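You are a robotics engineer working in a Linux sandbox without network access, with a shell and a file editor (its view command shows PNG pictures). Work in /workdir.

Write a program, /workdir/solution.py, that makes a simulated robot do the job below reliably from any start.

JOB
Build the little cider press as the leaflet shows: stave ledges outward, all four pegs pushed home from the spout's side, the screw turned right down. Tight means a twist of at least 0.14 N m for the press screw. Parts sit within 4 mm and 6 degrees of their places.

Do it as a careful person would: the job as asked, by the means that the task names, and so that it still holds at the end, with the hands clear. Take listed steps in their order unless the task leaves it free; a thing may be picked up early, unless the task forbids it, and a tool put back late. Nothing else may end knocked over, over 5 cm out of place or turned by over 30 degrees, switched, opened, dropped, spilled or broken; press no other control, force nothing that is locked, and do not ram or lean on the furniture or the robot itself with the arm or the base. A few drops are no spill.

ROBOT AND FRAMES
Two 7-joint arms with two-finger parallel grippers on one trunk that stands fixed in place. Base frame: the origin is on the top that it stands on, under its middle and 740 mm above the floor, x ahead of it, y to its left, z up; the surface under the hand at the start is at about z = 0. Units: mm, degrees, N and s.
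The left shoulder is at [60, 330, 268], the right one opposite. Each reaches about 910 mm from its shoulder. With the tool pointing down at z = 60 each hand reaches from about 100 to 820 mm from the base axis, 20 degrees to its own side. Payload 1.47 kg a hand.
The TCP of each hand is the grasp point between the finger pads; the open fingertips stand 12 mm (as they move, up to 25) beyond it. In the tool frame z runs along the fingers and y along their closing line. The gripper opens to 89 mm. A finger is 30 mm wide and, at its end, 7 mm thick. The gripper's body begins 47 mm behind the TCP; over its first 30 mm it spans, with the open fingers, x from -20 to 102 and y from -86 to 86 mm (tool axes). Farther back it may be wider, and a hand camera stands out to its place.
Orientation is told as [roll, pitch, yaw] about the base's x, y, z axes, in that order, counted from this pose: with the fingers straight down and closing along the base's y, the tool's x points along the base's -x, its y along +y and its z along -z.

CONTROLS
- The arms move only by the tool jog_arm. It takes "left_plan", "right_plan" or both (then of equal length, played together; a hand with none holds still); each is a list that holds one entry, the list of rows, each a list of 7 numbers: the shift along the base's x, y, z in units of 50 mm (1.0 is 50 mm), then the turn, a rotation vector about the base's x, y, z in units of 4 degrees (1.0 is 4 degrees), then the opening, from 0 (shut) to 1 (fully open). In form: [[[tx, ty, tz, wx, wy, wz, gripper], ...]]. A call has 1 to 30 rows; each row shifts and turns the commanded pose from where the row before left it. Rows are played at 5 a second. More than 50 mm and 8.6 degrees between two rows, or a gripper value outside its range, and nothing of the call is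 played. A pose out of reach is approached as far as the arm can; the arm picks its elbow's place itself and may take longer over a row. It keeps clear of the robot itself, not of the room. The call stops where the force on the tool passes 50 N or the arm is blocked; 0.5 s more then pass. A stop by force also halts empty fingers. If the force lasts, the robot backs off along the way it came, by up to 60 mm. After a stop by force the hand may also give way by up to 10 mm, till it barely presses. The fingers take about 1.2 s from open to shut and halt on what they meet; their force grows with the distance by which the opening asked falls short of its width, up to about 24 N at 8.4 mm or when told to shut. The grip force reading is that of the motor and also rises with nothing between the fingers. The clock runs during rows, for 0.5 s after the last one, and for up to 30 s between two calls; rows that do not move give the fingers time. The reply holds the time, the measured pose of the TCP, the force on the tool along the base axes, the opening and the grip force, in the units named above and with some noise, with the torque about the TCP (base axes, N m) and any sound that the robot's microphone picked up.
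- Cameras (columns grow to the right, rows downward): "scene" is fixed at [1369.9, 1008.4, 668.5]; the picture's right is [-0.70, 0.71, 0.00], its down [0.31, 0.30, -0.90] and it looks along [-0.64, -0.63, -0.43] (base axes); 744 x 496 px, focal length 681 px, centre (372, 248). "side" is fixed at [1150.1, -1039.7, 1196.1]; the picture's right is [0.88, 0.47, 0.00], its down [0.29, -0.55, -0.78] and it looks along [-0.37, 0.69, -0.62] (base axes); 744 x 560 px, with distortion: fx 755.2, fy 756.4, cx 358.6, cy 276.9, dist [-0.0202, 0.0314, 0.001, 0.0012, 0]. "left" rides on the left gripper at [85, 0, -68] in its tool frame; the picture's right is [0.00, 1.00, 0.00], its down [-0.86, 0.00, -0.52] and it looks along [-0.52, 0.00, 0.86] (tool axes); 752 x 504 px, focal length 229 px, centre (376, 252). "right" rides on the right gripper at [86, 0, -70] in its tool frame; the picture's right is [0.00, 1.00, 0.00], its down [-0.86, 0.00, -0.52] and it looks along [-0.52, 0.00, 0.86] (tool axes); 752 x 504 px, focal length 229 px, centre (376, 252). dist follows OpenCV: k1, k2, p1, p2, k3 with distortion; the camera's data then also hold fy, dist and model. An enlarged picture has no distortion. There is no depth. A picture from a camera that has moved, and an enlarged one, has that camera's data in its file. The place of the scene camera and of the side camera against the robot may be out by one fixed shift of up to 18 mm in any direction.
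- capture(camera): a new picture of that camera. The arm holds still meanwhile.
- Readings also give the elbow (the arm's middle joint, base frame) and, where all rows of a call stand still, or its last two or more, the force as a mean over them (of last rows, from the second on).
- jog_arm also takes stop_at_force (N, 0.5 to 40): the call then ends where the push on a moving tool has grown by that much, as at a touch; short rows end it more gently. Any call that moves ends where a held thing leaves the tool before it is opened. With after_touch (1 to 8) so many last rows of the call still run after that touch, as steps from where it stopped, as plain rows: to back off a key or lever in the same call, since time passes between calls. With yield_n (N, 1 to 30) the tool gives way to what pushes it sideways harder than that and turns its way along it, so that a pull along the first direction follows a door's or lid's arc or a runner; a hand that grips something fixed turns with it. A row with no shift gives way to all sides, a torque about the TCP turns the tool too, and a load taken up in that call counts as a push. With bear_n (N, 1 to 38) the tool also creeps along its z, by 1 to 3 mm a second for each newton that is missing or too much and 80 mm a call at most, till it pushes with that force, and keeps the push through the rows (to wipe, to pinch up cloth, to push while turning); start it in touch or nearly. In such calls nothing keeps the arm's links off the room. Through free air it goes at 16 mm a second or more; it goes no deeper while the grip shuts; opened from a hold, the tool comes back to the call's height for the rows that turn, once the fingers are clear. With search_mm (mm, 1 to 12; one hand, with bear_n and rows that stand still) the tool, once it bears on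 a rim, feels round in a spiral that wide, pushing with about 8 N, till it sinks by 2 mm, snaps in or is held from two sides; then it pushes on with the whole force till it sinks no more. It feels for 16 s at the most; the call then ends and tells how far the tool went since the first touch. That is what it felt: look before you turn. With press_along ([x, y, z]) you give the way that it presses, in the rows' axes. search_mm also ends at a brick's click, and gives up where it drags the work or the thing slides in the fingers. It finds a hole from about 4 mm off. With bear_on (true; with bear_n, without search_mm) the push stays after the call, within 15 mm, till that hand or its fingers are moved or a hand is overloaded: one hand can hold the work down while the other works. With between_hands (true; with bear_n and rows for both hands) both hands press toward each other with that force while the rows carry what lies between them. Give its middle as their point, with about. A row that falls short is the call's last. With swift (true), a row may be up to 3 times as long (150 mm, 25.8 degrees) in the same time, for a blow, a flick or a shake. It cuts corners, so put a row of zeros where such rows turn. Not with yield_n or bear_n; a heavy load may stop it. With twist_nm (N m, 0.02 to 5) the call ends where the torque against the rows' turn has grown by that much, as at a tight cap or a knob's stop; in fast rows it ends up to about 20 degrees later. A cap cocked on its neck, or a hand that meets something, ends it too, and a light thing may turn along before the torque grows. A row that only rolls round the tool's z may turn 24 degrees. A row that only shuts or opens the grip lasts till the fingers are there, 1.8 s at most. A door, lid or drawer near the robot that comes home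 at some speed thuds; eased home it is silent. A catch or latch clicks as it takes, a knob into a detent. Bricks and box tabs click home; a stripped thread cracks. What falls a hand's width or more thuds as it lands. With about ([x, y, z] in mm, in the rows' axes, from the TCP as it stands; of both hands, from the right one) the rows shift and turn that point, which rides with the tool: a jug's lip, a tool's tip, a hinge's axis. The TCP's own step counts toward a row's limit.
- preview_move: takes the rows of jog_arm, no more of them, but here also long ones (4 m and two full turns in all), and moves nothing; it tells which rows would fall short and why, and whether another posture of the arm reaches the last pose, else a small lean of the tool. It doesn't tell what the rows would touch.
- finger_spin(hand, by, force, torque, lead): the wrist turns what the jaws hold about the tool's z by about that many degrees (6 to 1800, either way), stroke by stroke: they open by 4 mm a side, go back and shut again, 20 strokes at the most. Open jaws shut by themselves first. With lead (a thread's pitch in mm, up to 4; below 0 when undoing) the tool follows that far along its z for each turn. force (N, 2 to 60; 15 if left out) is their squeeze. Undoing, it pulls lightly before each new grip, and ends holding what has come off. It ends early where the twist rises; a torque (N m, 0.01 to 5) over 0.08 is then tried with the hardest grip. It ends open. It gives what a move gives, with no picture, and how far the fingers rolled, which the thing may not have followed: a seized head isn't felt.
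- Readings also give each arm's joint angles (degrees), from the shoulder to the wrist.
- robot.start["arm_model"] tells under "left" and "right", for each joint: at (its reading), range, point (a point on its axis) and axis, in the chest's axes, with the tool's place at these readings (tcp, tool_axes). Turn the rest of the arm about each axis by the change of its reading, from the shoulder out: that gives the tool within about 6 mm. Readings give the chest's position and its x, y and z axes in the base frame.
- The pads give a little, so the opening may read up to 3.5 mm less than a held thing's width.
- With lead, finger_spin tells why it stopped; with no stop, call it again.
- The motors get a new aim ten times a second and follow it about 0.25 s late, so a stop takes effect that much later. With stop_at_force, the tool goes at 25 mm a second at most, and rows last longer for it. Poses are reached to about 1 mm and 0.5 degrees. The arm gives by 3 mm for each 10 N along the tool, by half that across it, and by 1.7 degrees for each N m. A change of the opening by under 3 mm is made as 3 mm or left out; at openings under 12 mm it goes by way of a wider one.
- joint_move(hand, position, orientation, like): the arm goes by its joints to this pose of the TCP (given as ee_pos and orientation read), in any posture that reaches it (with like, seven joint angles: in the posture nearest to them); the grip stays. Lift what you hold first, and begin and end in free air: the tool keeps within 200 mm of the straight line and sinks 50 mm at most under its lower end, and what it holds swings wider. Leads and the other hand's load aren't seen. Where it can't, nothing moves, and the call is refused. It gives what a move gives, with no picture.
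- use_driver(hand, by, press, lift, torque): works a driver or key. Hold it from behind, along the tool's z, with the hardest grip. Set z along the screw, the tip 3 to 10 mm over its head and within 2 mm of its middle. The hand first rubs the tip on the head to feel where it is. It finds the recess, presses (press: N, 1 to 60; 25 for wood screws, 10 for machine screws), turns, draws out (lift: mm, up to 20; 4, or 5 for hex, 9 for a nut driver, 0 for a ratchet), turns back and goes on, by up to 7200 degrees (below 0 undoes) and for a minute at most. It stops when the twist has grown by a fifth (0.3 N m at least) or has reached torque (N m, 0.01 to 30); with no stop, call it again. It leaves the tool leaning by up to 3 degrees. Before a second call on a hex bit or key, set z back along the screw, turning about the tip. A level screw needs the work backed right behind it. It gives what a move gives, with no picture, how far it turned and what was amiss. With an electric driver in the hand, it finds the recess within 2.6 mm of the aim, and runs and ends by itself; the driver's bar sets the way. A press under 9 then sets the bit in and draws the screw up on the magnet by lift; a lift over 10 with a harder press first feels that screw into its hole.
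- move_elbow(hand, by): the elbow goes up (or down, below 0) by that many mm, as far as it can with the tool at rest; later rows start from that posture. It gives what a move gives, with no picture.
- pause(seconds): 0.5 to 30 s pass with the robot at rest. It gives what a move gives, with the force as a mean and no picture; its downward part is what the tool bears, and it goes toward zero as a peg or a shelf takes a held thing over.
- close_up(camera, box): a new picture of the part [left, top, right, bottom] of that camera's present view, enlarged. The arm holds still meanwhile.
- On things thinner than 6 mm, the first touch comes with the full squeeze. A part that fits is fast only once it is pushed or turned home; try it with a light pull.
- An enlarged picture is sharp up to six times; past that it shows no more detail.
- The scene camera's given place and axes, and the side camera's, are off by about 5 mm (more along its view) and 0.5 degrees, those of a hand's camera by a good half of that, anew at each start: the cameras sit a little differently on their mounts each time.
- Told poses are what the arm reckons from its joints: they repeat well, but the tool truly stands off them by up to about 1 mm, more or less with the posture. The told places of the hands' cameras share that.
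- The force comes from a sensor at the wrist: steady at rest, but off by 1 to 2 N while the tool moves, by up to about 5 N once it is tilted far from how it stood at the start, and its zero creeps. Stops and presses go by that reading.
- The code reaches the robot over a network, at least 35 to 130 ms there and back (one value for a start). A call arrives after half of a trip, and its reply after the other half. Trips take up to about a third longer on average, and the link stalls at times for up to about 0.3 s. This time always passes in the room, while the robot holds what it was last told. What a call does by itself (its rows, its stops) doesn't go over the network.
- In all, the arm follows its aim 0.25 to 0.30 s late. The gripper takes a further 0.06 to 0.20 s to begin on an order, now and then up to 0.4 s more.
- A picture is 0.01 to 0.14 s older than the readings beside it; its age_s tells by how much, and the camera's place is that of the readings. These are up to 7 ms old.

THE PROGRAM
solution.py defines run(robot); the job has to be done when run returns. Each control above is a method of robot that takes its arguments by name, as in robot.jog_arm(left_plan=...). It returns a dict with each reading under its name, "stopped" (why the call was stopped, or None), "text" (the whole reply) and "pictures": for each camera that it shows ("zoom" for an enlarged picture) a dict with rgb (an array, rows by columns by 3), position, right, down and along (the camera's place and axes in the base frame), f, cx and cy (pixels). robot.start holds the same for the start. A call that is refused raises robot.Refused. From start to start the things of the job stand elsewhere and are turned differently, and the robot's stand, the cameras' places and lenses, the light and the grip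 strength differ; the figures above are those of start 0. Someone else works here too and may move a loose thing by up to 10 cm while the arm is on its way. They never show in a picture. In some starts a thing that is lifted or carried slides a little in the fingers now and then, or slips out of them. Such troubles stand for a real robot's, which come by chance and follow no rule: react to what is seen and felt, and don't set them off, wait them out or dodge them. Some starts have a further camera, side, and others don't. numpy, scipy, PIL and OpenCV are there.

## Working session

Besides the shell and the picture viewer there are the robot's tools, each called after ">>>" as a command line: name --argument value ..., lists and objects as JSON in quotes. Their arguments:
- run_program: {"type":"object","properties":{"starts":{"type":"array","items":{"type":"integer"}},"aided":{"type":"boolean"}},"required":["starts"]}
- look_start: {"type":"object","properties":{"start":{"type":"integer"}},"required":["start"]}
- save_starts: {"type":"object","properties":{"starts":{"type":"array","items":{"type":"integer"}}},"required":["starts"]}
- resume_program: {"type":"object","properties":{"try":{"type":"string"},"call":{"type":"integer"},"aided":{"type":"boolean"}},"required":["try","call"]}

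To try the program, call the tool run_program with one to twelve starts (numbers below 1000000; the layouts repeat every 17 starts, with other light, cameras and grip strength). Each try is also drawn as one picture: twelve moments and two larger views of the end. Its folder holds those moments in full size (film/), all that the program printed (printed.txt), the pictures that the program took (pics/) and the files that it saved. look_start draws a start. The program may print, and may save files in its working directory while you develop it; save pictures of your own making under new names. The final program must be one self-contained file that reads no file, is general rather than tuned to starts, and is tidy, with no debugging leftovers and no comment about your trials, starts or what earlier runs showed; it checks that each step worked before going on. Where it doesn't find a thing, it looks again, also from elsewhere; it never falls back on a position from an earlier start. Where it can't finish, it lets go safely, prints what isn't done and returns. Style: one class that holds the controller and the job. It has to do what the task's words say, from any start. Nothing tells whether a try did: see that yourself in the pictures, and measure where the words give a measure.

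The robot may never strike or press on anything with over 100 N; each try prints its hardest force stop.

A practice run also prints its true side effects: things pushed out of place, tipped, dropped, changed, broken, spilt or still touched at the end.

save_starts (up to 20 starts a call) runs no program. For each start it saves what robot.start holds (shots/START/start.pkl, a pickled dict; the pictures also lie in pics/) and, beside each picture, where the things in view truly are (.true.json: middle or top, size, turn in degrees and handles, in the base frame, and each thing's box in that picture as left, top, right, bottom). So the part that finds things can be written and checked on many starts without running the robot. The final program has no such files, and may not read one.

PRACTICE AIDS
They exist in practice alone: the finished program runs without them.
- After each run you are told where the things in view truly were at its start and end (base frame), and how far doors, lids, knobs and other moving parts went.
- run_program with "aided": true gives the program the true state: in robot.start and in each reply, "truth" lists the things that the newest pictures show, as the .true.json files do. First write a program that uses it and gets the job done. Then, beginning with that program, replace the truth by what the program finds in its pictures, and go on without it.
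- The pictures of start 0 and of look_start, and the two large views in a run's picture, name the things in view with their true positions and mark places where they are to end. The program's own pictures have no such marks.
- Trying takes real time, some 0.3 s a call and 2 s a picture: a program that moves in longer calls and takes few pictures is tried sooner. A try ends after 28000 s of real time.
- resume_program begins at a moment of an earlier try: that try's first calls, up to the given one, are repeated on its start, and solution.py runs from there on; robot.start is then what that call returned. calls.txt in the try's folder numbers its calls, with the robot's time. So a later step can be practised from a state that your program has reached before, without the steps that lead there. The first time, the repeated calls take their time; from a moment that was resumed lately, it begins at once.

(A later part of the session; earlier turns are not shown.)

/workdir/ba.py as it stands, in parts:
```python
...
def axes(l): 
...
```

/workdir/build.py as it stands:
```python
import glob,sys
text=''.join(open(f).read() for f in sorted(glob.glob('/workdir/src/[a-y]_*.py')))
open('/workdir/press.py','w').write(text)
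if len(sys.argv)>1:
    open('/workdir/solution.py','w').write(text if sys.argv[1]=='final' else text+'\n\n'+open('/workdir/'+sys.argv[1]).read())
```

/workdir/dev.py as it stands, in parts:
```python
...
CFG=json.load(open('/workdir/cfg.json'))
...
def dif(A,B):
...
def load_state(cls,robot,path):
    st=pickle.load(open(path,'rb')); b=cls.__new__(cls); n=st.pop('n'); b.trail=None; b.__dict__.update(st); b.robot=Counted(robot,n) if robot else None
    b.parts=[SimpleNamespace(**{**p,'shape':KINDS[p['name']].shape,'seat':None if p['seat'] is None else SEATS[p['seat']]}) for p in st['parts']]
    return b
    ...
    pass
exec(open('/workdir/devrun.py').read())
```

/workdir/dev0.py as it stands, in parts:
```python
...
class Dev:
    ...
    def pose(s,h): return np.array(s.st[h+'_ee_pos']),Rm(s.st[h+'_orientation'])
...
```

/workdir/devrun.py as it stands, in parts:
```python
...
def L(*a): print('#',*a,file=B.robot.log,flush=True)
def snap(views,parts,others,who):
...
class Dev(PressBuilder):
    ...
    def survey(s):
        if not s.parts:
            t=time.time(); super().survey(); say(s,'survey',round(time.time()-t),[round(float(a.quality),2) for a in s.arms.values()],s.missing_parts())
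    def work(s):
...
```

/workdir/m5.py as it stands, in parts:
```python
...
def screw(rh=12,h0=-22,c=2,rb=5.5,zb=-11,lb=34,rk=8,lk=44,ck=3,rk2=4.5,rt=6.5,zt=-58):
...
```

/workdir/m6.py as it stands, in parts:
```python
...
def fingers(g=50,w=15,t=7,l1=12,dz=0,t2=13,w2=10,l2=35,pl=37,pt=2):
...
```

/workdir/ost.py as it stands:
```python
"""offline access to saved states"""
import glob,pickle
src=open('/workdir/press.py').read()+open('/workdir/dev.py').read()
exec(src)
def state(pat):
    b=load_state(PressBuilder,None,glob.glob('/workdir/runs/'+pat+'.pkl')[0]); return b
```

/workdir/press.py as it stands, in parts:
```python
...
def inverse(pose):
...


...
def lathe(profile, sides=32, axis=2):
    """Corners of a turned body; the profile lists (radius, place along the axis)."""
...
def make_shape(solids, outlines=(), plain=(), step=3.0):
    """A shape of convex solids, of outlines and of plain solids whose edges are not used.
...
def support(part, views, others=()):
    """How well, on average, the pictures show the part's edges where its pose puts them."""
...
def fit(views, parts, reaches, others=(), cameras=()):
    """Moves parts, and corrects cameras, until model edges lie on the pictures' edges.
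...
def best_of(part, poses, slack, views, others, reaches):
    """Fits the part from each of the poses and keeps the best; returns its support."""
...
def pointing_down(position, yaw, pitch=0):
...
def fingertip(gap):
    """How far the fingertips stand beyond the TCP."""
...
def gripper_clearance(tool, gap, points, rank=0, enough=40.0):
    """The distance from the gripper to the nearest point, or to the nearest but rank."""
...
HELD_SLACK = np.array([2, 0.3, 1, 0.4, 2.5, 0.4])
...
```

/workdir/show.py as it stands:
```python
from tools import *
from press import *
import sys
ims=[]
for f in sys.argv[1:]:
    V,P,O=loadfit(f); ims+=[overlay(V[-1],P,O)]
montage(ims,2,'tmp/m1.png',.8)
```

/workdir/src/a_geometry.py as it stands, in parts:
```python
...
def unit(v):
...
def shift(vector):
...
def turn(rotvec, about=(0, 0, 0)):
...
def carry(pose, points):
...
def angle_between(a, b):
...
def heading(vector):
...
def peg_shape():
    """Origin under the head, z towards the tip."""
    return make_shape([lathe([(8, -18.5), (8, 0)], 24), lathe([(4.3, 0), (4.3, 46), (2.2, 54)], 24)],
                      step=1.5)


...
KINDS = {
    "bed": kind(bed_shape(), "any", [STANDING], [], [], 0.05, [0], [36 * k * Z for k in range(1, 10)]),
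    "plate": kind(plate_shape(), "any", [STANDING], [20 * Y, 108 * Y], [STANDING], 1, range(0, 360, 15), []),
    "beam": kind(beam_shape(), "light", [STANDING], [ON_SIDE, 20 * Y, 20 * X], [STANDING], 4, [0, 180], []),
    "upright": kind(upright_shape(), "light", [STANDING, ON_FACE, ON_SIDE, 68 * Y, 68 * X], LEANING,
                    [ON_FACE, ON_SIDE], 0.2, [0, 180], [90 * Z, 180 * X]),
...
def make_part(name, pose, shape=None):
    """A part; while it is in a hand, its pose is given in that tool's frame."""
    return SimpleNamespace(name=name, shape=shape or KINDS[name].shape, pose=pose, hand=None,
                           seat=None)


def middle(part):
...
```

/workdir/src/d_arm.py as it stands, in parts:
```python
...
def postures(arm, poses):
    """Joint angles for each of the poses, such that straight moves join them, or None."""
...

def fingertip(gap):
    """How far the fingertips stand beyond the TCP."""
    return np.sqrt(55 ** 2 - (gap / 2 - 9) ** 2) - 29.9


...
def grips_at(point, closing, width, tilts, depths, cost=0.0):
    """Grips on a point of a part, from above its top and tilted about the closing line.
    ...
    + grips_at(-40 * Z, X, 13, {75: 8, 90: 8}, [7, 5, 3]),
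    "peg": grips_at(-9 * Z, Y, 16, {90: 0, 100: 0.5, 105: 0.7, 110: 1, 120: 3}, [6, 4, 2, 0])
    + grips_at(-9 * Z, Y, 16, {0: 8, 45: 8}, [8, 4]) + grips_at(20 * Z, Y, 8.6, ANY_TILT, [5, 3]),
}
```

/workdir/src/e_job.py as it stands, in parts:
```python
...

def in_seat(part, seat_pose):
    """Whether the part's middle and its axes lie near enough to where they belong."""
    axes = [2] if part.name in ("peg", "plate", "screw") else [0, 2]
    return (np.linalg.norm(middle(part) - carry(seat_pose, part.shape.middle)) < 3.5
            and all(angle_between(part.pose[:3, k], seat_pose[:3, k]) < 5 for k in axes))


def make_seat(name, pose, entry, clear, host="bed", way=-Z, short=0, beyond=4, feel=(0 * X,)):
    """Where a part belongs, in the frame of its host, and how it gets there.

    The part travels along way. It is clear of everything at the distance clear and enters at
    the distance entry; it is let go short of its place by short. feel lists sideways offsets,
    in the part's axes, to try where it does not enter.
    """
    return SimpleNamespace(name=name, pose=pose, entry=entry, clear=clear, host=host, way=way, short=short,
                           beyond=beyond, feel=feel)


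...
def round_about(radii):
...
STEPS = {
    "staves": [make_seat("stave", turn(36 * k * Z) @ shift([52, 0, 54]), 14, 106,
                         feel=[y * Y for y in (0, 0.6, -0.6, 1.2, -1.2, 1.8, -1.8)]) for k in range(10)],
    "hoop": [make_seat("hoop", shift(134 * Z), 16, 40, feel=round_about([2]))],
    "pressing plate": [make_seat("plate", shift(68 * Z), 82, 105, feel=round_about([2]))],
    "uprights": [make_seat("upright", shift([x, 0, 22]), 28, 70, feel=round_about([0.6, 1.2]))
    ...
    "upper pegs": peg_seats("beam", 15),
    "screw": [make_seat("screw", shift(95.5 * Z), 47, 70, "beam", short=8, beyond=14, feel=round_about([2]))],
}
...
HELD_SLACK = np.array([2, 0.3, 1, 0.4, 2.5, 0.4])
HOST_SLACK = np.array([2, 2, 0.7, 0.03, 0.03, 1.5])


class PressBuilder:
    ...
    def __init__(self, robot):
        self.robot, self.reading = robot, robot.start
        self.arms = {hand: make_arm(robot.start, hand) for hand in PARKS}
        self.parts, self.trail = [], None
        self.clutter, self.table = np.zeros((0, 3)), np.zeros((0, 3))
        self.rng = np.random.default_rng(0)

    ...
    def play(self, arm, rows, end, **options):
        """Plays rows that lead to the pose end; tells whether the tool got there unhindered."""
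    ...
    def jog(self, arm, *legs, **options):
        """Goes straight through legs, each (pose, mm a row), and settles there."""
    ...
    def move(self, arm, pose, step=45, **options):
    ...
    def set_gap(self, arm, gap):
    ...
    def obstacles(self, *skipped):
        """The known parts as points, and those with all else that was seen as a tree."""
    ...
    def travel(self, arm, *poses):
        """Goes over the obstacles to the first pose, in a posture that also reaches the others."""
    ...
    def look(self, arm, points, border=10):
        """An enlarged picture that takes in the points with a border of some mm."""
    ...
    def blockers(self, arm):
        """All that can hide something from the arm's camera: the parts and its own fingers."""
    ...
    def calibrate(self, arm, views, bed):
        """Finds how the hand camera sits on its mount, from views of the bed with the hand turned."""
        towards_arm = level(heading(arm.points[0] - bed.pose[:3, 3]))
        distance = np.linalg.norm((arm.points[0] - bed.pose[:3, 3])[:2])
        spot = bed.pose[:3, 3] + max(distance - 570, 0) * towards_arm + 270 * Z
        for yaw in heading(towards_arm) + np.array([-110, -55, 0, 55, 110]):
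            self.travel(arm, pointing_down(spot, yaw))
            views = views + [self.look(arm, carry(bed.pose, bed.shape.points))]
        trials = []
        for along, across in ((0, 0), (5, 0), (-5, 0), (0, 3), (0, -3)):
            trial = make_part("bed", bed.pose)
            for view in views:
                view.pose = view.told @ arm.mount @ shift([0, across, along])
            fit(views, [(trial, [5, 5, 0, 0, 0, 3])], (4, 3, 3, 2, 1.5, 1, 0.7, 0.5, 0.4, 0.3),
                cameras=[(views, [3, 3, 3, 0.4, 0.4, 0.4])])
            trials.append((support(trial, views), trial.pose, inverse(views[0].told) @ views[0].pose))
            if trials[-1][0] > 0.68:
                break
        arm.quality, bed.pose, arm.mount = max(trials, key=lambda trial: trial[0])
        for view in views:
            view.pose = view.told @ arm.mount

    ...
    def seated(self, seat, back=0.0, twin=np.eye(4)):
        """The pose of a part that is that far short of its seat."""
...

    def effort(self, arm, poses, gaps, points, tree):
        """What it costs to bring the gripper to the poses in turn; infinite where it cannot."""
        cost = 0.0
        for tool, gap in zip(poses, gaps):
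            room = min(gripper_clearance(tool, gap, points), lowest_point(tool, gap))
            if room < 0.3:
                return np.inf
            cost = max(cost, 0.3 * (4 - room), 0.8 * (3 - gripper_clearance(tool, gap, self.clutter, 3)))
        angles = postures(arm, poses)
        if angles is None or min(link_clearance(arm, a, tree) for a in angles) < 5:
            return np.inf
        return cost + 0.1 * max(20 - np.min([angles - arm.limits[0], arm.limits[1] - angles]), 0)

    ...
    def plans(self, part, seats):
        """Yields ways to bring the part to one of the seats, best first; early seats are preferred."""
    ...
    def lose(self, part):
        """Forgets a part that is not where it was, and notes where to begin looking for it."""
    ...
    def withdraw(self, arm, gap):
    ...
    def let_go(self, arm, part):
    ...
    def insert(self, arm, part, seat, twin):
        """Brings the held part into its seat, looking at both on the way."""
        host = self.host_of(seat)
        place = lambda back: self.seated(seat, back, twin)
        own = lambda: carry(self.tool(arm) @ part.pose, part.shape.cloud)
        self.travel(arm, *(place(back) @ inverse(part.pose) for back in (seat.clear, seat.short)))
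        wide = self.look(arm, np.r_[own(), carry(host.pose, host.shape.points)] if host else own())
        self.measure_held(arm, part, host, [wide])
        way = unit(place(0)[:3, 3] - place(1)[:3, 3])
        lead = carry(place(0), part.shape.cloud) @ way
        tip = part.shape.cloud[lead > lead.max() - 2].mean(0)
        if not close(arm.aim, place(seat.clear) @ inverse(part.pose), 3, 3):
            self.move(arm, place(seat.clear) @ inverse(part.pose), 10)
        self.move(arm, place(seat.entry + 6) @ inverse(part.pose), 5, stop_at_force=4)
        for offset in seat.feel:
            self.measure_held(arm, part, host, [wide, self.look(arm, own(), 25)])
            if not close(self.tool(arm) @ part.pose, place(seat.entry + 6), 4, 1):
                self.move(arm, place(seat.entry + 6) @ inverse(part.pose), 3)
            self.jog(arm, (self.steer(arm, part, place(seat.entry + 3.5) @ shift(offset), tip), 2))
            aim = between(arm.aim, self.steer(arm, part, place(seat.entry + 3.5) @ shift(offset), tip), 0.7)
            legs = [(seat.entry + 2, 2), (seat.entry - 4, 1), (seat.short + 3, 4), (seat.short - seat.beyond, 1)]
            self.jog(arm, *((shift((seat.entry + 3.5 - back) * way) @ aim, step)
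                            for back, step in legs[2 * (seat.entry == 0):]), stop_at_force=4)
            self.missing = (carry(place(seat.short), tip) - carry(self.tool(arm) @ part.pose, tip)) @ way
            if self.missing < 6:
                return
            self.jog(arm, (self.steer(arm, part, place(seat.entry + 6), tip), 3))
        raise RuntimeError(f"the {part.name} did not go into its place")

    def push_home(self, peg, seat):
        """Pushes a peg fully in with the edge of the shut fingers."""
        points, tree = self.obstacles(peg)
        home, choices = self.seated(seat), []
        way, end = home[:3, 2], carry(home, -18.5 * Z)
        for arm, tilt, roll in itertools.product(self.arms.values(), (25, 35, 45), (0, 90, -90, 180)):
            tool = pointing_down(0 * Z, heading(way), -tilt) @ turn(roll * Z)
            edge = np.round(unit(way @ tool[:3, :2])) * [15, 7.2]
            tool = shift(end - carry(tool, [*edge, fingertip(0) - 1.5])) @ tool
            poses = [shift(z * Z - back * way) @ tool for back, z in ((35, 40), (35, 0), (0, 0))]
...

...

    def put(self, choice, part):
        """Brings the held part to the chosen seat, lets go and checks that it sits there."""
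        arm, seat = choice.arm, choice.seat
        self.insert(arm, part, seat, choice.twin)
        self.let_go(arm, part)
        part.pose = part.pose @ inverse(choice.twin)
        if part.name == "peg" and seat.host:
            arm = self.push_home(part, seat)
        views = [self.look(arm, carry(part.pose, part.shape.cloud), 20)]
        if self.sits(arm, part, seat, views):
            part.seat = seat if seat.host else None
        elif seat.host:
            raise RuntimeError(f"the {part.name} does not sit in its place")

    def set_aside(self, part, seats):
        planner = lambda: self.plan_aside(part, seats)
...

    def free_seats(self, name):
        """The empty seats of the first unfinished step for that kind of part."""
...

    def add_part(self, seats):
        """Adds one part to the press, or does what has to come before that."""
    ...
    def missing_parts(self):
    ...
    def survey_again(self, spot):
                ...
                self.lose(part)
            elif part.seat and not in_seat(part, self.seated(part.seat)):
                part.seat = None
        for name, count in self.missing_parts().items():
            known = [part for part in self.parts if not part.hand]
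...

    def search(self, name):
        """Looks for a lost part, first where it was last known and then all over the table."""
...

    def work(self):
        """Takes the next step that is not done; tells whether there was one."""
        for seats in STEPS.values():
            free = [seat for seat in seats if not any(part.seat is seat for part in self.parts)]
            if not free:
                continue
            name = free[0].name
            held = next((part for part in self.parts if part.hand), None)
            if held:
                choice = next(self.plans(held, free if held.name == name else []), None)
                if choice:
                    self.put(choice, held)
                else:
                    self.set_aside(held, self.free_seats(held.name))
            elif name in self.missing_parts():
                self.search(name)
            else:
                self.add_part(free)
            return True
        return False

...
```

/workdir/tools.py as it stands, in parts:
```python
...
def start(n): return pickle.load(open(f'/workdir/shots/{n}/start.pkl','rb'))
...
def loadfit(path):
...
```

```bash
cd /workdir && cat > tmp/edit1.py <<'EOF'
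import re
s=open('src/e_job.py').read()
def rep(a,b,cnt=1):
    global s
    assert s.count(a)>=1,a
    s=s.replace(a,b,cnt)
def method(name,new):
    """replace a method (or delete with '')"""
    global s
    m=re.search(r'    def '+name+r'\(.*?(?=\n    def |\n    # -----|\n\ndef |\Z)',s,re.S); assert m,name
    s=s[:m.start()]+new.strip('\n')+'\n'+s[m.end():]
rep(s[s.index('def in_seat('):s.index('def make_seat(')],'')
rep('''make_seat("screw", shift(95.5 * Z), 47, 70, "beam", short=8, beyond=14, feel=round_about([2]))''',
    '''make_seat("screw", shift(80 * Z), 62.5, 85, "beam", short=15.5, feel=round_about([2]))''')
rep('''HOST_SLACK = np.array([2, 2, 0.7, 0.03, 0.03, 1.5])
''','''HOST_SLACK = np.array([2, 2, 0.7, 0.03, 0.03, 1.5])
TWIST = 0.22
''')
rep('''        self.parts, self.trail = [], None
''','''        self.parts, self.trail, self.doubts = [], None, []
''')
rep("arm.quality, bed.pose, arm.mount = max(trials, key=lambda trial: trial[0])","_, bed.pose, arm.mount = max(trials, key=lambda trial: trial[0])")
rep('''    def effort(self''','''    def shortfall(self, part, seat):
        """How far short of the seat the part is; infinite where it is not in line with it."""
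        home = self.seated(seat)
        way, offset = home[:3, 3] - self.seated(seat, 1)[:3, 3], carry(home, part.shape.middle) - middle(part)
        turned = part.name not in ("peg", "plate", "screw") and all(
            angle_between(part.pose[:3, 0], (home @ twin)[:3, 0]) > 5 for twin in KINDS[part.name].twins)
        if turned or angle_between(part.pose[:3, 2], home[:3, 2]) > 5 or np.linalg.norm(np.cross(offset, way)) > 3.5:
            return np.inf
        return offset @ way

    def enrol(self, part, seat):
        """Notes whether the part is in the seat; a peg or the screw may still have to be driven home."""
        inside = -3.5 < self.shortfall(part, seat) < (seat.entry - 20 if seat.short else 3.5)
        part.seat, part.home = seat if inside else None, inside and (part.home or not seat.short)
        return inside

    def effort(self''')
rep('''            if room < 0.3:
                return np.inf
''','''            if room < 0.3 or gripper_clearance(tool, gap, self.clutter, 25) < -1:
                return np.inf
''')
rep('''            self.missing = (carry(place(seat.short), tip) - carry(self.tool(arm) @ part.pose, tip)) @ way
            if self.missing < 6:
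''','''            if (carry(place(seat.short), tip) - carry(self.tool(arm) @ part.pose, tip)) @ way < 6:
''')
method('push_home','''
    def push_home(self, peg):
        """Pushes a peg fully in with the edge of the shut fingers."""
        points, tree = self.obstacles(peg)
        home, choices = self.seated(peg.seat), []
        way, end = home[:3, 2], carry(home, -18.5 * Z)
        for arm, tilt, roll in itertools.product(self.arms.values(), (25, 35, 45, 15), (0, 90, -90, 180)):
            tool = pointing_down(0 * Z, heading(way), -tilt) @ turn(roll * Z)
            edge = np.round(unit(way @ tool[:3, :2])) * [15, 7.2]
            tool = shift(end - carry(tool, [*edge, fingertip(0) - 1.5])) @ tool
            poses = [shift(z * Z - back * way) @ tool for back, z in ((42, 40), (42, 0), (0, 0))]
            cost = self.effort(arm, poses, [45, 0, 0], points, tree) + 0.05 * tilt + 3 * arm.parked + (roll != 0)
            choices.append((cost, arm, poses))
        cost, arm, (above, before, last) = min(choices, key=lambda choice: choice[0])
        if not np.isfinite(cost):
            raise RuntimeError("the peg's head cannot be reached")
        self.travel(arm, above, before, last)
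        self.set_gap(arm, 0)
        self.move(arm, before, 5, stop_at_force=4)
        self.jog(arm, (shift(-5 * way) @ last, 3), (shift(4 * way) @ last, 1), stop_at_force=4)
        peg.pose = shift(max((last[:3, 3] - self.tool(arm)[:3, 3]) @ way - 2, 0) * -way) @ home
        self.jog(arm, (shift(-10 * way) @ arm.aim, 10), (above, 30))
        self.set_gap(arm, 45)
        return arm

    def grip_screw(self, arm, screw, yaw):
        """Takes the hub from above, across the bar, with the hand turned to that yaw."""
        tool = pointing_down(carry(screw.pose, (fingertip(24) - 20) * Z), yaw)
        self.jog(arm, (shift(35 * Z) @ tool, 5))
        self.move(arm, tool, 5, stop_at_force=5)
        self.set_gap(arm, 0)
        if not 20 < self.reading[arm.hand + "_finger_gap"] < 25.5:
            self.withdraw(arm, 40)
            raise RuntimeError("the fingers did not close on the screw")

    def twist(self, arm, angle, sweep):
        """Turns the hand clockwise, bearing down lightly; tells whether the twist stopped it."""
        count = int(np.ceil(angle / sweep))
        rows = [[0, 0, 0, 0, 0, -angle / count / 4, 0]] * count
        self.play(arm, rows + [[0] * 7] * 2, arm.aim, bear_n=3, twist_nm=TWIST)
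        arm.aim = self.tool(arm)
        return bool(self.reading["stopped"])
''')
method('sits','''
    def sits(self, arm, part, seat):
        """Looks at a part that was let go, and tells whether it is in that seat."""
        views = [self.look(arm, carry(part.pose, part.shape.cloud), 20)]
        slack = np.array([1, 1, 3, 1.5, 1.5, 0 if part.name in ("peg", "plate") else 2])
        if best_of(part, [part.pose], slack, views, self.blockers(arm), (2.5, 2, 1.5, 1, 0.7, 0.5, 0.4)) < 0.3:
            self.lose(part)
            return False
        return not seat.host or self.enrol(part, seat)
''')
method('put','''
    def put(self, choice, part):
        """Brings the held part to the chosen seat, lets go and checks that it sits there."""
        self.insert(choice.arm, part, choice.seat, choice.twin)
        self.let_go(choice.arm, part)
        if not self.sits(choice.arm, part, choice.seat):
            raise RuntimeError(f"the {part.name} does not sit in its place")

    def finish(self, part):
        """Drives a peg or the screw home and checks that it is."""
        arm = self.push_home(part) if part.name == "peg" else self.turn_down(part)
        part.home = self.sits(arm, part, part.seat) and self.shortfall(part, part.seat) < 3
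        if not part.home:
            raise RuntimeError(f"the {part.name} is not home")
''')
rep('''            elif part.seat and not in_seat(part, self.seated(part.seat)):
                part.seat = None
''','''            elif part.seat:
                self.enrol(part, part.seat)
''')
method('work','''
    def work(self):
        """Does the next thing that is to be done; tells whether there was one."""
        held = next((part for part in self.parts if part.hand), None)
        entered = next((part for part in self.parts if part.seat and not part.home), None)
        seats = self.next_seats()
        if held:
            choice = next(self.plans(held, [seat for seat in seats if seat.name == held.name]), None)
            if choice:
                self.put(choice, held)
            else:
                self.set_aside(held, self.free_seats(held.name))
        elif entered:
            self.finish(entered)
        elif seats and seats[0].name in self.missing_parts():
            self.search(seats[0].name)
        elif seats:
            self.add_part(seats)
        return bool(held or entered or seats)
''')
rep('''    def free_seats(self, name):''','''    def next_seats(self):
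        """The empty seats of the first unfinished step."""
        free = ([seat for seat in seats if not any(part.seat is seat for part in self.parts)] for seats in STEPS.values())
        return next(filter(None, free), [])

    def free_seats(self, name):''')
open('src/e_job.py','w').write(s)
s=open('src/a_geometry.py').read()
rep('''hand=None,
                           seat=None)''','''hand=None,
                           seat=None, home=False)''')
open('src/a_geometry.py','w').write(s)
s=open('devrun.py').read()
method('sits','''
    def sits(s,arm,part,seat):
        a=part.pose; lk=s.look; V=[]
        s.look=lambda *x:(V.append(lk(*x)),V[-1])[1]
        try: r=super().sits(arm,part,seat)
        finally: del s.look
        snap(V,[(part,a)],s.blockers(arm),'sits'); L(' sits',r,'off',dif(s.seated(seat),part.pose)); return r
''')
rep("[round(float(a.quality),2) for a in s.arms.values()],","")
open('devrun.py','w').write(s)
s=open('dev.py').read()
rep("b.trail=None;","b.trail=None; b.doubts=[];")
rep("SimpleNamespace(**{**p,'shape'","SimpleNamespace(**{'home':p['seat'] is not None,**p,'shape'")
open('dev.py','w').write(s)
EOF
./p tmp/edit1.py && cat > ed.py <<'EOF'
"""tiny editing helpers: from ed import *; f('src/e_job.py'); rep(a,b); method(name,new); save()"""
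import re
S={}
def f(path):
    save(); S['p']=path; S['s']=open(path).read()
def save():
    if S: open(S['p'],'w').write(S['s'])
def rep(a,b):
    assert S['s'].count(a)==1,(S['s'].count(a),a)
    S['s']=S['s'].replace(a,b)
def method(name,new):
    s=S['s']; m=re.search(r'    def '+name+r'\(.*?(?=\n    def |\n    # -----|\n\ndef |\Z)',s,re.S); assert m,name
    S['s']=s[:m.start()]+(new.strip('\n')+'\n' if new else '')+s[m.end()+(0 if new else 1):]
def func(name,new):
    s=S['s']; m=re.search(r'^def '+name+r'\(.*?(?=\n\n\n|\Z)',s,re.S|re.M); assert m,name
    S['s']=s[:m.start()]+new.strip('\n')+('\n' if m.end()==len(s) else '')+s[m.end()+(0 if new else 3):]
EOF
cat > devx.py <<'EOF'
CFG['parts']=20
EOF
echo '{"state":"/workdir/runs/018_start68/state376.pkl"}' > cfg.json; ./p build.py dev.py; ./p -c "
from tools import *
print(start(0)['arm_model']['left']['range'])"
```

```text
[[-175.0, 175.0], [-116.0, 118.0], [-175.0, 175.0], [-3.0, 181.0], [-175.0, 175.0], [-95.0, 178.0], [-175.0, 175.0]]
```

>>> resume_program --try "018_start68" --call 376

```text
start 68: the program ran to its end; ended at 955 s after 236 calls; force stops 0; side effects: fp beam is still touched; picture: runs/020_start68/film.png
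truly, at the start (base frame, mm): press bed middle [485.0, 190.0, 36.0], turned 101.0 degrees; basket stave middle [603.0, -235.0, 58.0], turned -2.0 degrees; basket stave middle [606.0, -185.0, 58.0], turned -2.0 degrees; basket stave middle [608.0, -135.0, 58.0], turned -2.0 degrees; basket stave middle [610.0, -85.0, 58.0], turned -2.0 degrees; basket stave middle [612.0, -35.0, 58.0], turned -2.0 degrees; basket stave middle [532.0, -232.0, 58.0], turned -2.0 degrees; basket stave middle [534.0, -182.0, 58.0], turned -2.0 degrees; basket stave middle [536.0, -132.0, 58.0], turned -2.0 degrees; basket stave middle [538.0, -82.0, 58.0], turned -2.0 degrees; basket stave middle [540.0, -32.0, 58.0], turned -2.0 degrees; iron hoop middle [426.0, -182.0, 18.0], turned 88.0 degrees; pressing plate middle [447.0, 497.0, 62.0], turned -97.0 degrees; oak upright middle [292.0, 432.0, 101.0], turned 50.0 degrees; oak upright middle [327.0, 529.0, 101.0], turned 159.0 degrees; dark peg middle [666.0, 362.0, 6.0], turned -127.0 degrees
truly, at the end (base frame, mm): press bed middle [485.0, 190.0, 36.0], turned 101.0 degrees; basket stave middle [423.0, 195.0, 102.0], turned 173.0 degrees; basket stave middle [452.0, 142.0, 102.0], turned -115.0 degrees; basket stave middle [429.0, 164.0, 102.0], turned -151.0 degrees; basket stave middle [519.0, 213.0, 102.0], turned 29.0 degrees; basket stave middle [526.0, 182.0, 102.0], turned -7.0 degrees; basket stave middle [512.0, 153.0, 102.0], turned -43.0 degrees; basket stave middle [483.0, 138.0, 102.0], turned -79.0 degrees; basket stave middle [465.0, 239.0, 102.0], turned 101.0 degrees; basket stave middle [496.0, 235.0, 102.0], turned 65.0 degrees; basket stave middle [437.0, 224.0, 102.0], turned 137.0 degrees; iron hoop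 middle [476.0, 189.0, 142.0], turned 100.0 degrees; pressing plate middle [474.0, 188.0, 120.0], turned -67.0 degrees; oak upright middle [452.0, 304.0, 123.0], turned 100.0 degrees; oak upright middle [496.0, 73.0, 123.0], turned 101.0 degrees; dark peg middle [666.0, 362.0, 6.0], turned -127.0 degrees
458 survey_again [482. 191.  37.] new [] missing {} 12
458 Setback: the bed is not where it was.
472 survey_again [482. 191.  37.] new [] missing {} 12
472 Setback: the bed is not where it was.
486 survey_again [482. 191.  37.] new [] missing {} 11
486 Setback: the bed is not where it was.
500 survey_again [482. 191.  37.] new [] missing {} 11
500 Setback: the bed is not where it was.
514 survey_again [482. 191.  37.] new [] missing {} 11
514 Setback: the bed is not where it was.
528 survey_again [482. 192.  37.] new [] missing {} 10
528 Setback: the bed is not where it was.
542 survey_again [483. 191.  37.] new [] missing {} 10
542 Setback: the bed is not where it was.
556 survey_again [483. 191.  37.] new [] missing {} 10
556 Setback: the bed is not where it was.
570 survey_again [482. 192.  37.] new [] missing {} 10
570 Setback: the bed is not where it was.
584 survey_again [483. 191.  37.] new [] missing {} 9
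584 Setback: the bed is not where it was.
598 survey_again [482. 191.  37.] new [] missing {} 9
598 Setback: the bed is not where it was.
612 survey_again [482. 191.  37.] new [] missing {} 10
612 Setback: the bed is not where it was.
placed 16 real 251
```

```bash
cd /workdir && ./lg 020 376 447 150 | grep "^#" | head -40; ls runs/020*/ | grep fit | head -30 | tr '\n' ' '; ./p show.py '020*/fit0447*' '020*/fit0461*' '020*/fit0458*' '020*/fit0439*' 2>&1 | tail -1
```

```text
# fit inspect peg [-0.41 -0.06 1.08 0.06 -0.16 0. ] s0.70
# put peg left cost 1.3 [14]
# fit held peg [ 1.46 -0.26 -0.14 0.1 2.31 -0.05] s0.67 bed [ 0.06 -0.81 1.08 -0. 0. -0.03] s0.55
# fit held peg [ 0.58 0.04 1.18 0.04 -0.33 0.01] s0.74 bed [-0.05 -0. 0.02 0. 0.01 -0.01] s0.56
# fit sits peg [ 0.88 0.06 -1.33 1.03 -0.88 -0. ] s0.60
# sits True off [ 1.31 0.69 -19.31 1.24 -1.2 0.05]
#state 397 ['peg']
# fit sits peg [ 0.51 -0. -0.52 -0.1 -0.09 -0. ] s0.55
# sits True off [ 0.51 -0. -1.47 -0.1 -0.09 -0. ]
#state 405 ['peg']
# inspect peg ([669.6,477.6,10.6],[-91.6,86.2,180.0]) left grip ([-20.4,-0.0,-14.5],[0.0,75.0,0.0]) 16
# fit inspect peg [ 1.47 -0.35 1.56 0.09 0.89 -0. ] s0.72
# put peg left cost 1.5 [15]
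# fit held peg [ 0.79 -0.28 0.56 0.15 -0.36 -0.06] s0.62 bed [ 0.24 0.9 -0.16 0. -0.01 0.59] s0.54
# fit held peg [ 0.62 0.03 1.09 -0.02 -0.25 0. ] s0.69 bed [-0.08 0.16 -0.03 0. -0.01 -0.28] s0.55
# fit sits peg [ 0.65 0.09 -0.83 0.21 -0.72 -0. ] s0.61
# sits True off [ 1.71 0.06 -18.09 0. -1.13 -0.24]
#state 425 ['peg']
# fit sits peg [ 0.46 -0.18 -0.06 -0.07 -0.02 -0. ] s0.54
# sits True off [ 0.46 -0.18 -1.54 -0.07 -0.02 -0. ]
#state 434 ['peg']
# inspect beam ([455.9,640.5,8.4],[-7.9,-1.3,-10.2]) left grip ([0.0,0.0,29.0],[180.0,0.0,180.0]) 48
# fit inspect beam [ 0.04 -0.43 0.17 -0.86 -0.12 -0.22] s0.72
# put beam left cost 0.0 [16]
fit0382_inspect.pkl fit0390_held.pkl fit0392_held.pkl fit0397_sits.pkl fit0405_sits.pkl fit0410_inspect.pkl fit0418_held.pkl fit0420_held.pkl fit0425_sits.pkl fit0434_sits.pkl fit0439_inspect.pkl fit0458_held.pkl fit0458_scan.pkl fit0472_held.pkl fit0472_scan.pkl fit0486_held.pkl fit0486_scan.pkl fit0500_held.pkl fit0500_scan.pkl fit0514_held.pkl fit0514_scan.pkl fit0528_held.pkl fit0528_scan.pkl fit0542_held.pkl fit0542_scan.pkl fit0556_held.pkl fit0556_scan.pkl fit0570_held.pkl fit0570_scan.pkl fit0584_held.pkl IndexError: list index out of range
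```

```bash
cd /workdir && ./lg 020 439 459 150 | head -30; ./p show.py '020*/fit0439*' '020*/fit0458_held*' '020*/fit0434*' '020*/fit0425*' 2>&1 | tail -1
```

```text
440 l 753.6 [456.2,654.7,81.1] [-11.0,-1.3,-8.2] F [-0.64,-0.83,-0.61] T [0.11,-0.03,0.05] g 61.9 
441 l 756.6 [456.3,645.0,37.1] [-11.0,-1.3,-8.2] F [-0.51,-0.53,-0.67] T [0.05,-0.07,0.06] g 61.9 
442 l 758.4 [456.3,645.4,37.3] [-10.9,-1.3,-8.2] F [-0.37,-0.34,-0.61] T [0.01,0.03,0.11] g 48.0 
443 l 761.6 [455.6,645.8,81.8] [-10.9,-1.3,-8.2] F [-0.36,-0.61,-3.93] T [0.07,-0.03,0.05] g 48.0 
# put beam left cost 0.0 [16]
444 l 764.3 [456.0,645.3,269.7] [-10.9,-1.3,-8.2] F [-0.79,-1.14,-3.65] T [0.13,-0.03,0.05] g 48.0 
445 joint l 768.9 [472.2,188.4,275.9] [0.0,0.1,100.9] F [-0.6,-0.7,-4.0] T [0.09,-0.07,0.03] g 48.0 
446 l 770.1 [472.8,188.9,276.0] [0.0,0.1,101.0] F [-0.3,-0.54,-4.29] T [0.1,-0.08,0.03] g 48.0 
448 joint l 773.1 [412.7,191.0,330.9] [0.0,11.9,-180.0] F [-0.3,-1.1,-4.6] T [0.17,-0.06,0.09] g 48.0 
449 l 774.4 [412.9,191.0,330.9] [0.0,11.9,-179.9] F [-0.38,-1.04,-4.54] T [0.13,-0.06,0.06] g 48.0 
451 l 775.7 [442.6,191.0,330.9] [0.0,12.0,-179.9] F [0.11,-0.88,-4.31] T [0.13,-0.08,0.07] g 48.0 
453 l 777.0 [412.7,220.8,330.6] [0.0,11.9,-179.9] F [-0.91,-0.45,-3.96] T [0.12,-0.01,0.06] g 48.0 
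455 l 778.3 [382.5,190.6,330.5] [0.0,11.9,-179.9] F [-1.26,-1.08,-4.55] T [0.1,-0.11,0.06] g 48.0 
457 l 779.6 [412.4,160.6,330.6] [0.0,12.0,-179.9] F [0.15,-1.23,-4.0] T [0.09,-0.04,0.05] g 48.0 
# survey_again [482. 191. 37.] new [] missing {} 12
# fit held beam [ 0.38 0.03 -0.11 0.04 -0.34 0.04] s0.52 bed [ 0.32 -0.56 0.04 -0. 0. 0.24] s0.23
# EXC the bed is not where it was
#state 458 ['peg']
# put beam left cost 0.0 [16]
459 joint l 784.6 [473.1,189.0,275.8] [0.0,0.3,101.4] F [-0.5,-0.7,-4.5] T [0.09,-0.05,0.04] g 48.0 
```

View /workdir/tmp/m1.png

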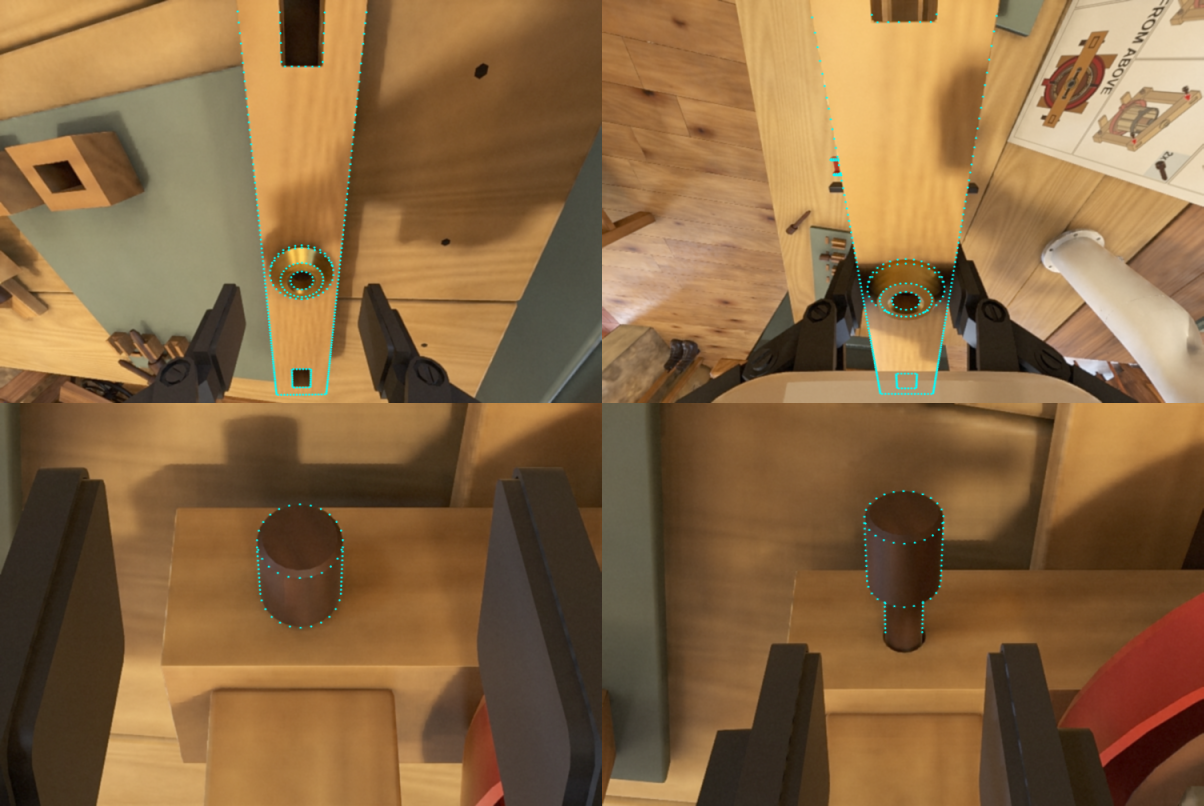

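```bash
cd /workdir && ./p build.py && cat > tmp/t2.py <<'EOF'
from tools import *
from press import *
F=[loadfit('020*/fit%04d_*'%n) for n in (382,392,397,405,410,420,425,434)]
for L,ch,R in [(18.5,0,8),(18,0,8),(18,1,8),(18,1.5,8),(18.5,1,8),(17,1,8),(19,1,8),(20,1,8),(18,1,7.8),(18,.6,8),(20,2,8)]:
    sh=make_shape([lathe([(R-ch,-L),(R,-L+ch+1e-3),(R,0)],24),lathe([(4.3,0),(4.3,46),(2.2,54)],24)],step=1.5)
    out=[];dz=[]
    for V,P,O in F:
        p=P[0]; q=SimpleNamespace(**{**vars(p),'shape':sh})
        fit(V,[(q,[2,2,2,1,1,0] if not p.hand else HELD_SLACK)],(1.5,1,.7,.5,.4,.3),O+P[1:]); out.append(support(q,V,O+P[1:])); dz.append((inverse(p.pose)@q.pose)[2,3])
    print(L,ch,R,np.round(out,2),round(np.mean(out),3),np.round(dz,1))
EOF
./p tmp/t2.py
```

```text
18.5 0 8 [0.7  0.74 0.61 0.55 0.72 0.69 0.61 0.54] 0.648 [0.  0.4 0.6 0.5 0.  0.3 0.4 0.6]
18 0 8 [0.7  0.74 0.61 0.55 0.72 0.69 0.61 0.54] 0.646 [-0.3  0.1  0.2  0.1 -0.4 -0.1 -0.2  0.1]
18 1 8 [0.66 0.72 0.59 0.56 0.67 0.69 0.6  0.56] 0.632 [ 0.1 -0.5 -0.3 -0.5  0.2 -1.  -0.5 -0.5]
18 1.5 8 [0.64 0.68 0.57 0.49 0.65 0.64 0.57 0.49] 0.591 [ 0.  -0.7 -1.  -0.7  0.2 -0.7 -1.  -0.6]
18.5 1 8 [0.7  0.73 0.61 0.57 0.71 0.71 0.62 0.58] 0.652 [-0.9 -0.4 -0.  -0.3 -0.9 -0.7 -0.2 -0.4]
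17 1 8 [0.63 0.7  0.52 0.54 0.64 0.68 0.52 0.54] 0.597 [-0.2 -0.9 -0.  -1.  -0.4 -1.5 -0.4 -0.9]
19 1 8 [0.71 0.73 0.62 0.58 0.72 0.71 0.63 0.58] 0.66 [-0.4 -0.2  0.3  0.  -0.4 -0.3 -0.   0.1]
20 1 8 [0.7  0.75 0.62 0.58 0.71 0.71 0.63 0.58] 0.66 [0.6 0.3 0.9 0.6 0.6 0.4 0.9 0.7]
18 1 7.8 [0.64 0.71 0.58 0.53 0.65 0.68 0.59 0.53] 0.614 [ 0.1 -0.  -1.1 -1.3 -0.  -0.3 -1.2 -1.1]
18 0.6 8 [0.67 0.74 0.6  0.56 0.7  0.7  0.59 0.55] 0.638 [-0.1 -0.5 -0.5 -0.4 -0.9 -0.5 -0.5 -0.5]
20 2 8 [0.67 0.69 0.58 0.5  0.7  0.66 0.58 0.5 ] 0.611 [ 0.3 -0.1  0.2  0.1 -0.3 -0.2 -0.   0.1]
```

```bash
cd /workdir && cat > tmp/edit2.py <<'EOF'
from ed import *
f('src/a_geometry.py')
rep('''make_shape([lathe([(8, -18.5), (8, 0)], 24), lathe([(4.3, 0), (4.3, 46), (2.2, 54)], 24)],
                      step=1.5)''','''make_shape([lathe([(7, -20), (8, -19), (8, 0)], 24), lathe([(4.3, 0), (4.3, 46), (2.2, 54)], 24)],
                      step=1.5)''')
f('src/d_arm.py')
rep("grips_at(-9 * Z, Y, 16, {90","grips_at(-10 * Z, Y, 16, {90")
rep("grips_at(-9 * Z, Y, 16, {0:","grips_at(-10 * Z, Y, 16, {0:")
f('src/e_job.py')
rep("carry(home, -18.5 * Z)","carry(home, -20 * Z)")
rep('''        part.seat, part.home = seat if inside else None, inside and (part.home or not seat.short)
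''','''        part.seat, part.home = seat if inside else None, inside and (part.home or not seat.short)
        if inside and not seat.short:
            part.pose = self.seated(seat)
''')
rep('''        self.travel(arm, *(place(back) @ inverse(part.pose) for back in (seat.clear, seat.short)))
''','''        poses = [place(back) @ inverse(part.pose) for back in (seat.clear, seat.short)]
        if part.name == "beam":
            across = host.pose[:3, 1] * np.sign(host.pose[:3, 1] @ (arm.points[0] - host.pose[:3, 3]))
            poses.insert(0, shift(110 * across + 10 * Z) @ poses[0])
        self.travel(arm, *poses)
''')
rep('''    def sits(self''','''    def turn_down(self, screw):
        """Turns the screw down stroke by stroke, until it resists with the twist that is asked."""
        points, tree = self.obstacles(screw)
        hub = lambda yaw, lift=0: pointing_down(carry(screw.pose, (fingertip(24) - 20 + lift) * Z), yaw)
        arm = min(self.arms.values(), key=lambda arm: np.linalg.norm(arm.points[0] - middle(screw)) + 100 * arm.parked)
        for _ in range(30):
            yaws = heading(screw.pose[:3, 0]) + np.array([0, 180])
            rooms = [arm.limits[1, 6] - angles[0][6] if (angles := postures(arm, [hub(yaw)])) else 0 for yaw in yaws]
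            yaw, stroke = yaws[np.argmax(rooms)], min(max(rooms), 180)
            arm.gap = 40
            self.travel(arm, hub(yaw, 40), hub(yaw))
            if not self.sits(arm, screw, screw.seat):
                raise RuntimeError("the screw is not in the nut")
            self.grip_screw(arm, screw, yaw)
            before = self.tool(arm)
            tight = self.twist(arm, stroke, 6)
            screw.pose = self.tool(arm) @ inverse(before) @ screw.pose
            self.withdraw(arm, 40)
            if tight:
                return arm
        raise RuntimeError("the screw does not get tight")

    def sits(self''')
save()
EOF
./p tmp/edit2.py; rm devx.py
echo '{"state":"/workdir/runs/020_start68/state434.pkl"}' > cfg.json; ./p build.py dev.py; cat > tmp/t3.py <<'EOF'
from ost import *
b=state('020*/state434')
for arm in b.arms.values(): print(arm.axes[6], [round(postures(arm,[pointing_down([470,190,280],y)])[0][6]) if postures(arm,[pointing_down([470,190,280],y)]) else None for y in range(0,360,30)])
EOF
./p tmp/t3.py
```

```text
[0. 0. 1.] [-161, -131, -101, -71, -41, -11, 19, 49, 79, 109, 139, None]
[ 0.  0. -1.] [-128, -158, None, 142, 112, 82, 52, 22, -8, -38, -68, -98]
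```

```bash
cd /workdir && cat > tmp/edit2.py <<'EOF'
from ed import *
f('src/d_arm.py')
rep('''def fingertip(gap):''','''def roll_left(arm, pose):
    """How far the wrist can roll on clockwise from the pose, seen from behind the tool."""
    angles, sense = postures(arm, [pose]), np.sign(arm.axes[6] @ arm.home[:3, 2])
    return max(sense * (arm.limits[:, 6] - angles[0][6])) if angles else 0


def fingertip(gap):''')
f('src/e_job.py')
rep('''            rooms = [arm.limits[1, 6] - angles[0][6] if (angles := postures(arm, [hub(yaw)])) else 0 for yaw in yaws]
''','''            rooms = [roll_left(arm, hub(yaw)) for yaw in yaws]
''')
save()
EOF
./p tmp/edit2.py; ./p build.py dev.py
```

```text
(no output)
```

>>> resume_program --try "020_start68" --call 434

```text
start 68: the program ran to its end; ended at 998 s after 160 calls; force stops 0; side effects: none; picture: runs/021_start68/film.png
truly, at the start (base frame, mm): press bed middle [485.0, 190.0, 36.0], turned 101.0 degrees; basket stave middle [603.0, -235.0, 58.0], turned -2.0 degrees; basket stave middle [606.0, -185.0, 58.0], turned -2.0 degrees; basket stave middle [608.0, -135.0, 58.0], turned -2.0 degrees; basket stave middle [610.0, -85.0, 58.0], turned -2.0 degrees; basket stave middle [612.0, -35.0, 58.0], turned -2.0 degrees; basket stave middle [532.0, -232.0, 58.0], turned -2.0 degrees; basket stave middle [534.0, -182.0, 58.0], turned -2.0 degrees; basket stave middle [536.0, -132.0, 58.0], turned -2.0 degrees; basket stave middle [538.0, -82.0, 58.0], turned -2.0 degrees; basket stave middle [540.0, -32.0, 58.0], turned -2.0 degrees; iron hoop middle [426.0, -182.0, 18.0], turned 88.0 degrees; pressing plate middle [447.0, 497.0, 62.0], turned -97.0 degrees; oak upright middle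 [292.0, 432.0, 101.0], turned 50.0 degrees; oak upright middle [327.0, 529.0, 101.0], turned 159.0 degrees; dark peg middle [666.0, 362.0, 6.0], turned -127.0 degrees
truly, at the end (base frame, mm): press bed middle [485.0, 190.0, 36.0], turned 101.0 degrees; basket stave middle [423.0, 195.0, 102.0], turned 173.0 degrees; basket stave middle [452.0, 142.0, 102.0], turned -115.0 degrees; basket stave middle [429.0, 164.0, 102.0], turned -151.0 degrees; basket stave middle [519.0, 213.0, 102.0], turned 29.0 degrees; basket stave middle [526.0, 182.0, 102.0], turned -7.0 degrees; basket stave middle [512.0, 153.0, 102.0], turned -43.0 degrees; basket stave middle [483.0, 138.0, 102.0], turned -79.0 degrees; basket stave middle [465.0, 239.0, 102.0], turned 101.0 degrees; basket stave middle [496.0, 235.0, 102.0], turned 65.0 degrees; basket stave middle [437.0, 224.0, 102.0], turned 137.0 degrees; iron hoop middle [476.0, 189.0, 142.0], turned 100.0 degrees; pressing plate middle [474.0, 188.0, 120.0], turned -67.0 degrees; oak upright middle [452.0, 304.0, 123.0], turned 101.0 degrees; oak upright middle [496.0, 72.0, 123.0], turned 101.0 degrees; dark peg middle [666.0, 362.0, 6.0], turned -127.0 degrees
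484 Setback: the fingers did not close on the peg.
494 Setback: the fingers did not close on the peg.
504 Setback: the fingers did not close on the peg.
514 Setback: the fingers did not close on the peg.
524 Setback: the fingers did not close on the peg.
534 Setback: the fingers did not close on the peg.
544 Setback: the fingers did not close on the peg.
554 Setback: the fingers did not close on the peg.
564 Setback: the fingers did not close on the peg.
574 Setback: the fingers did not close on the peg.
584 Setback: the fingers did not close on the peg.
594 Setback: the fingers did not close on the peg.
placed 17 real 125
```

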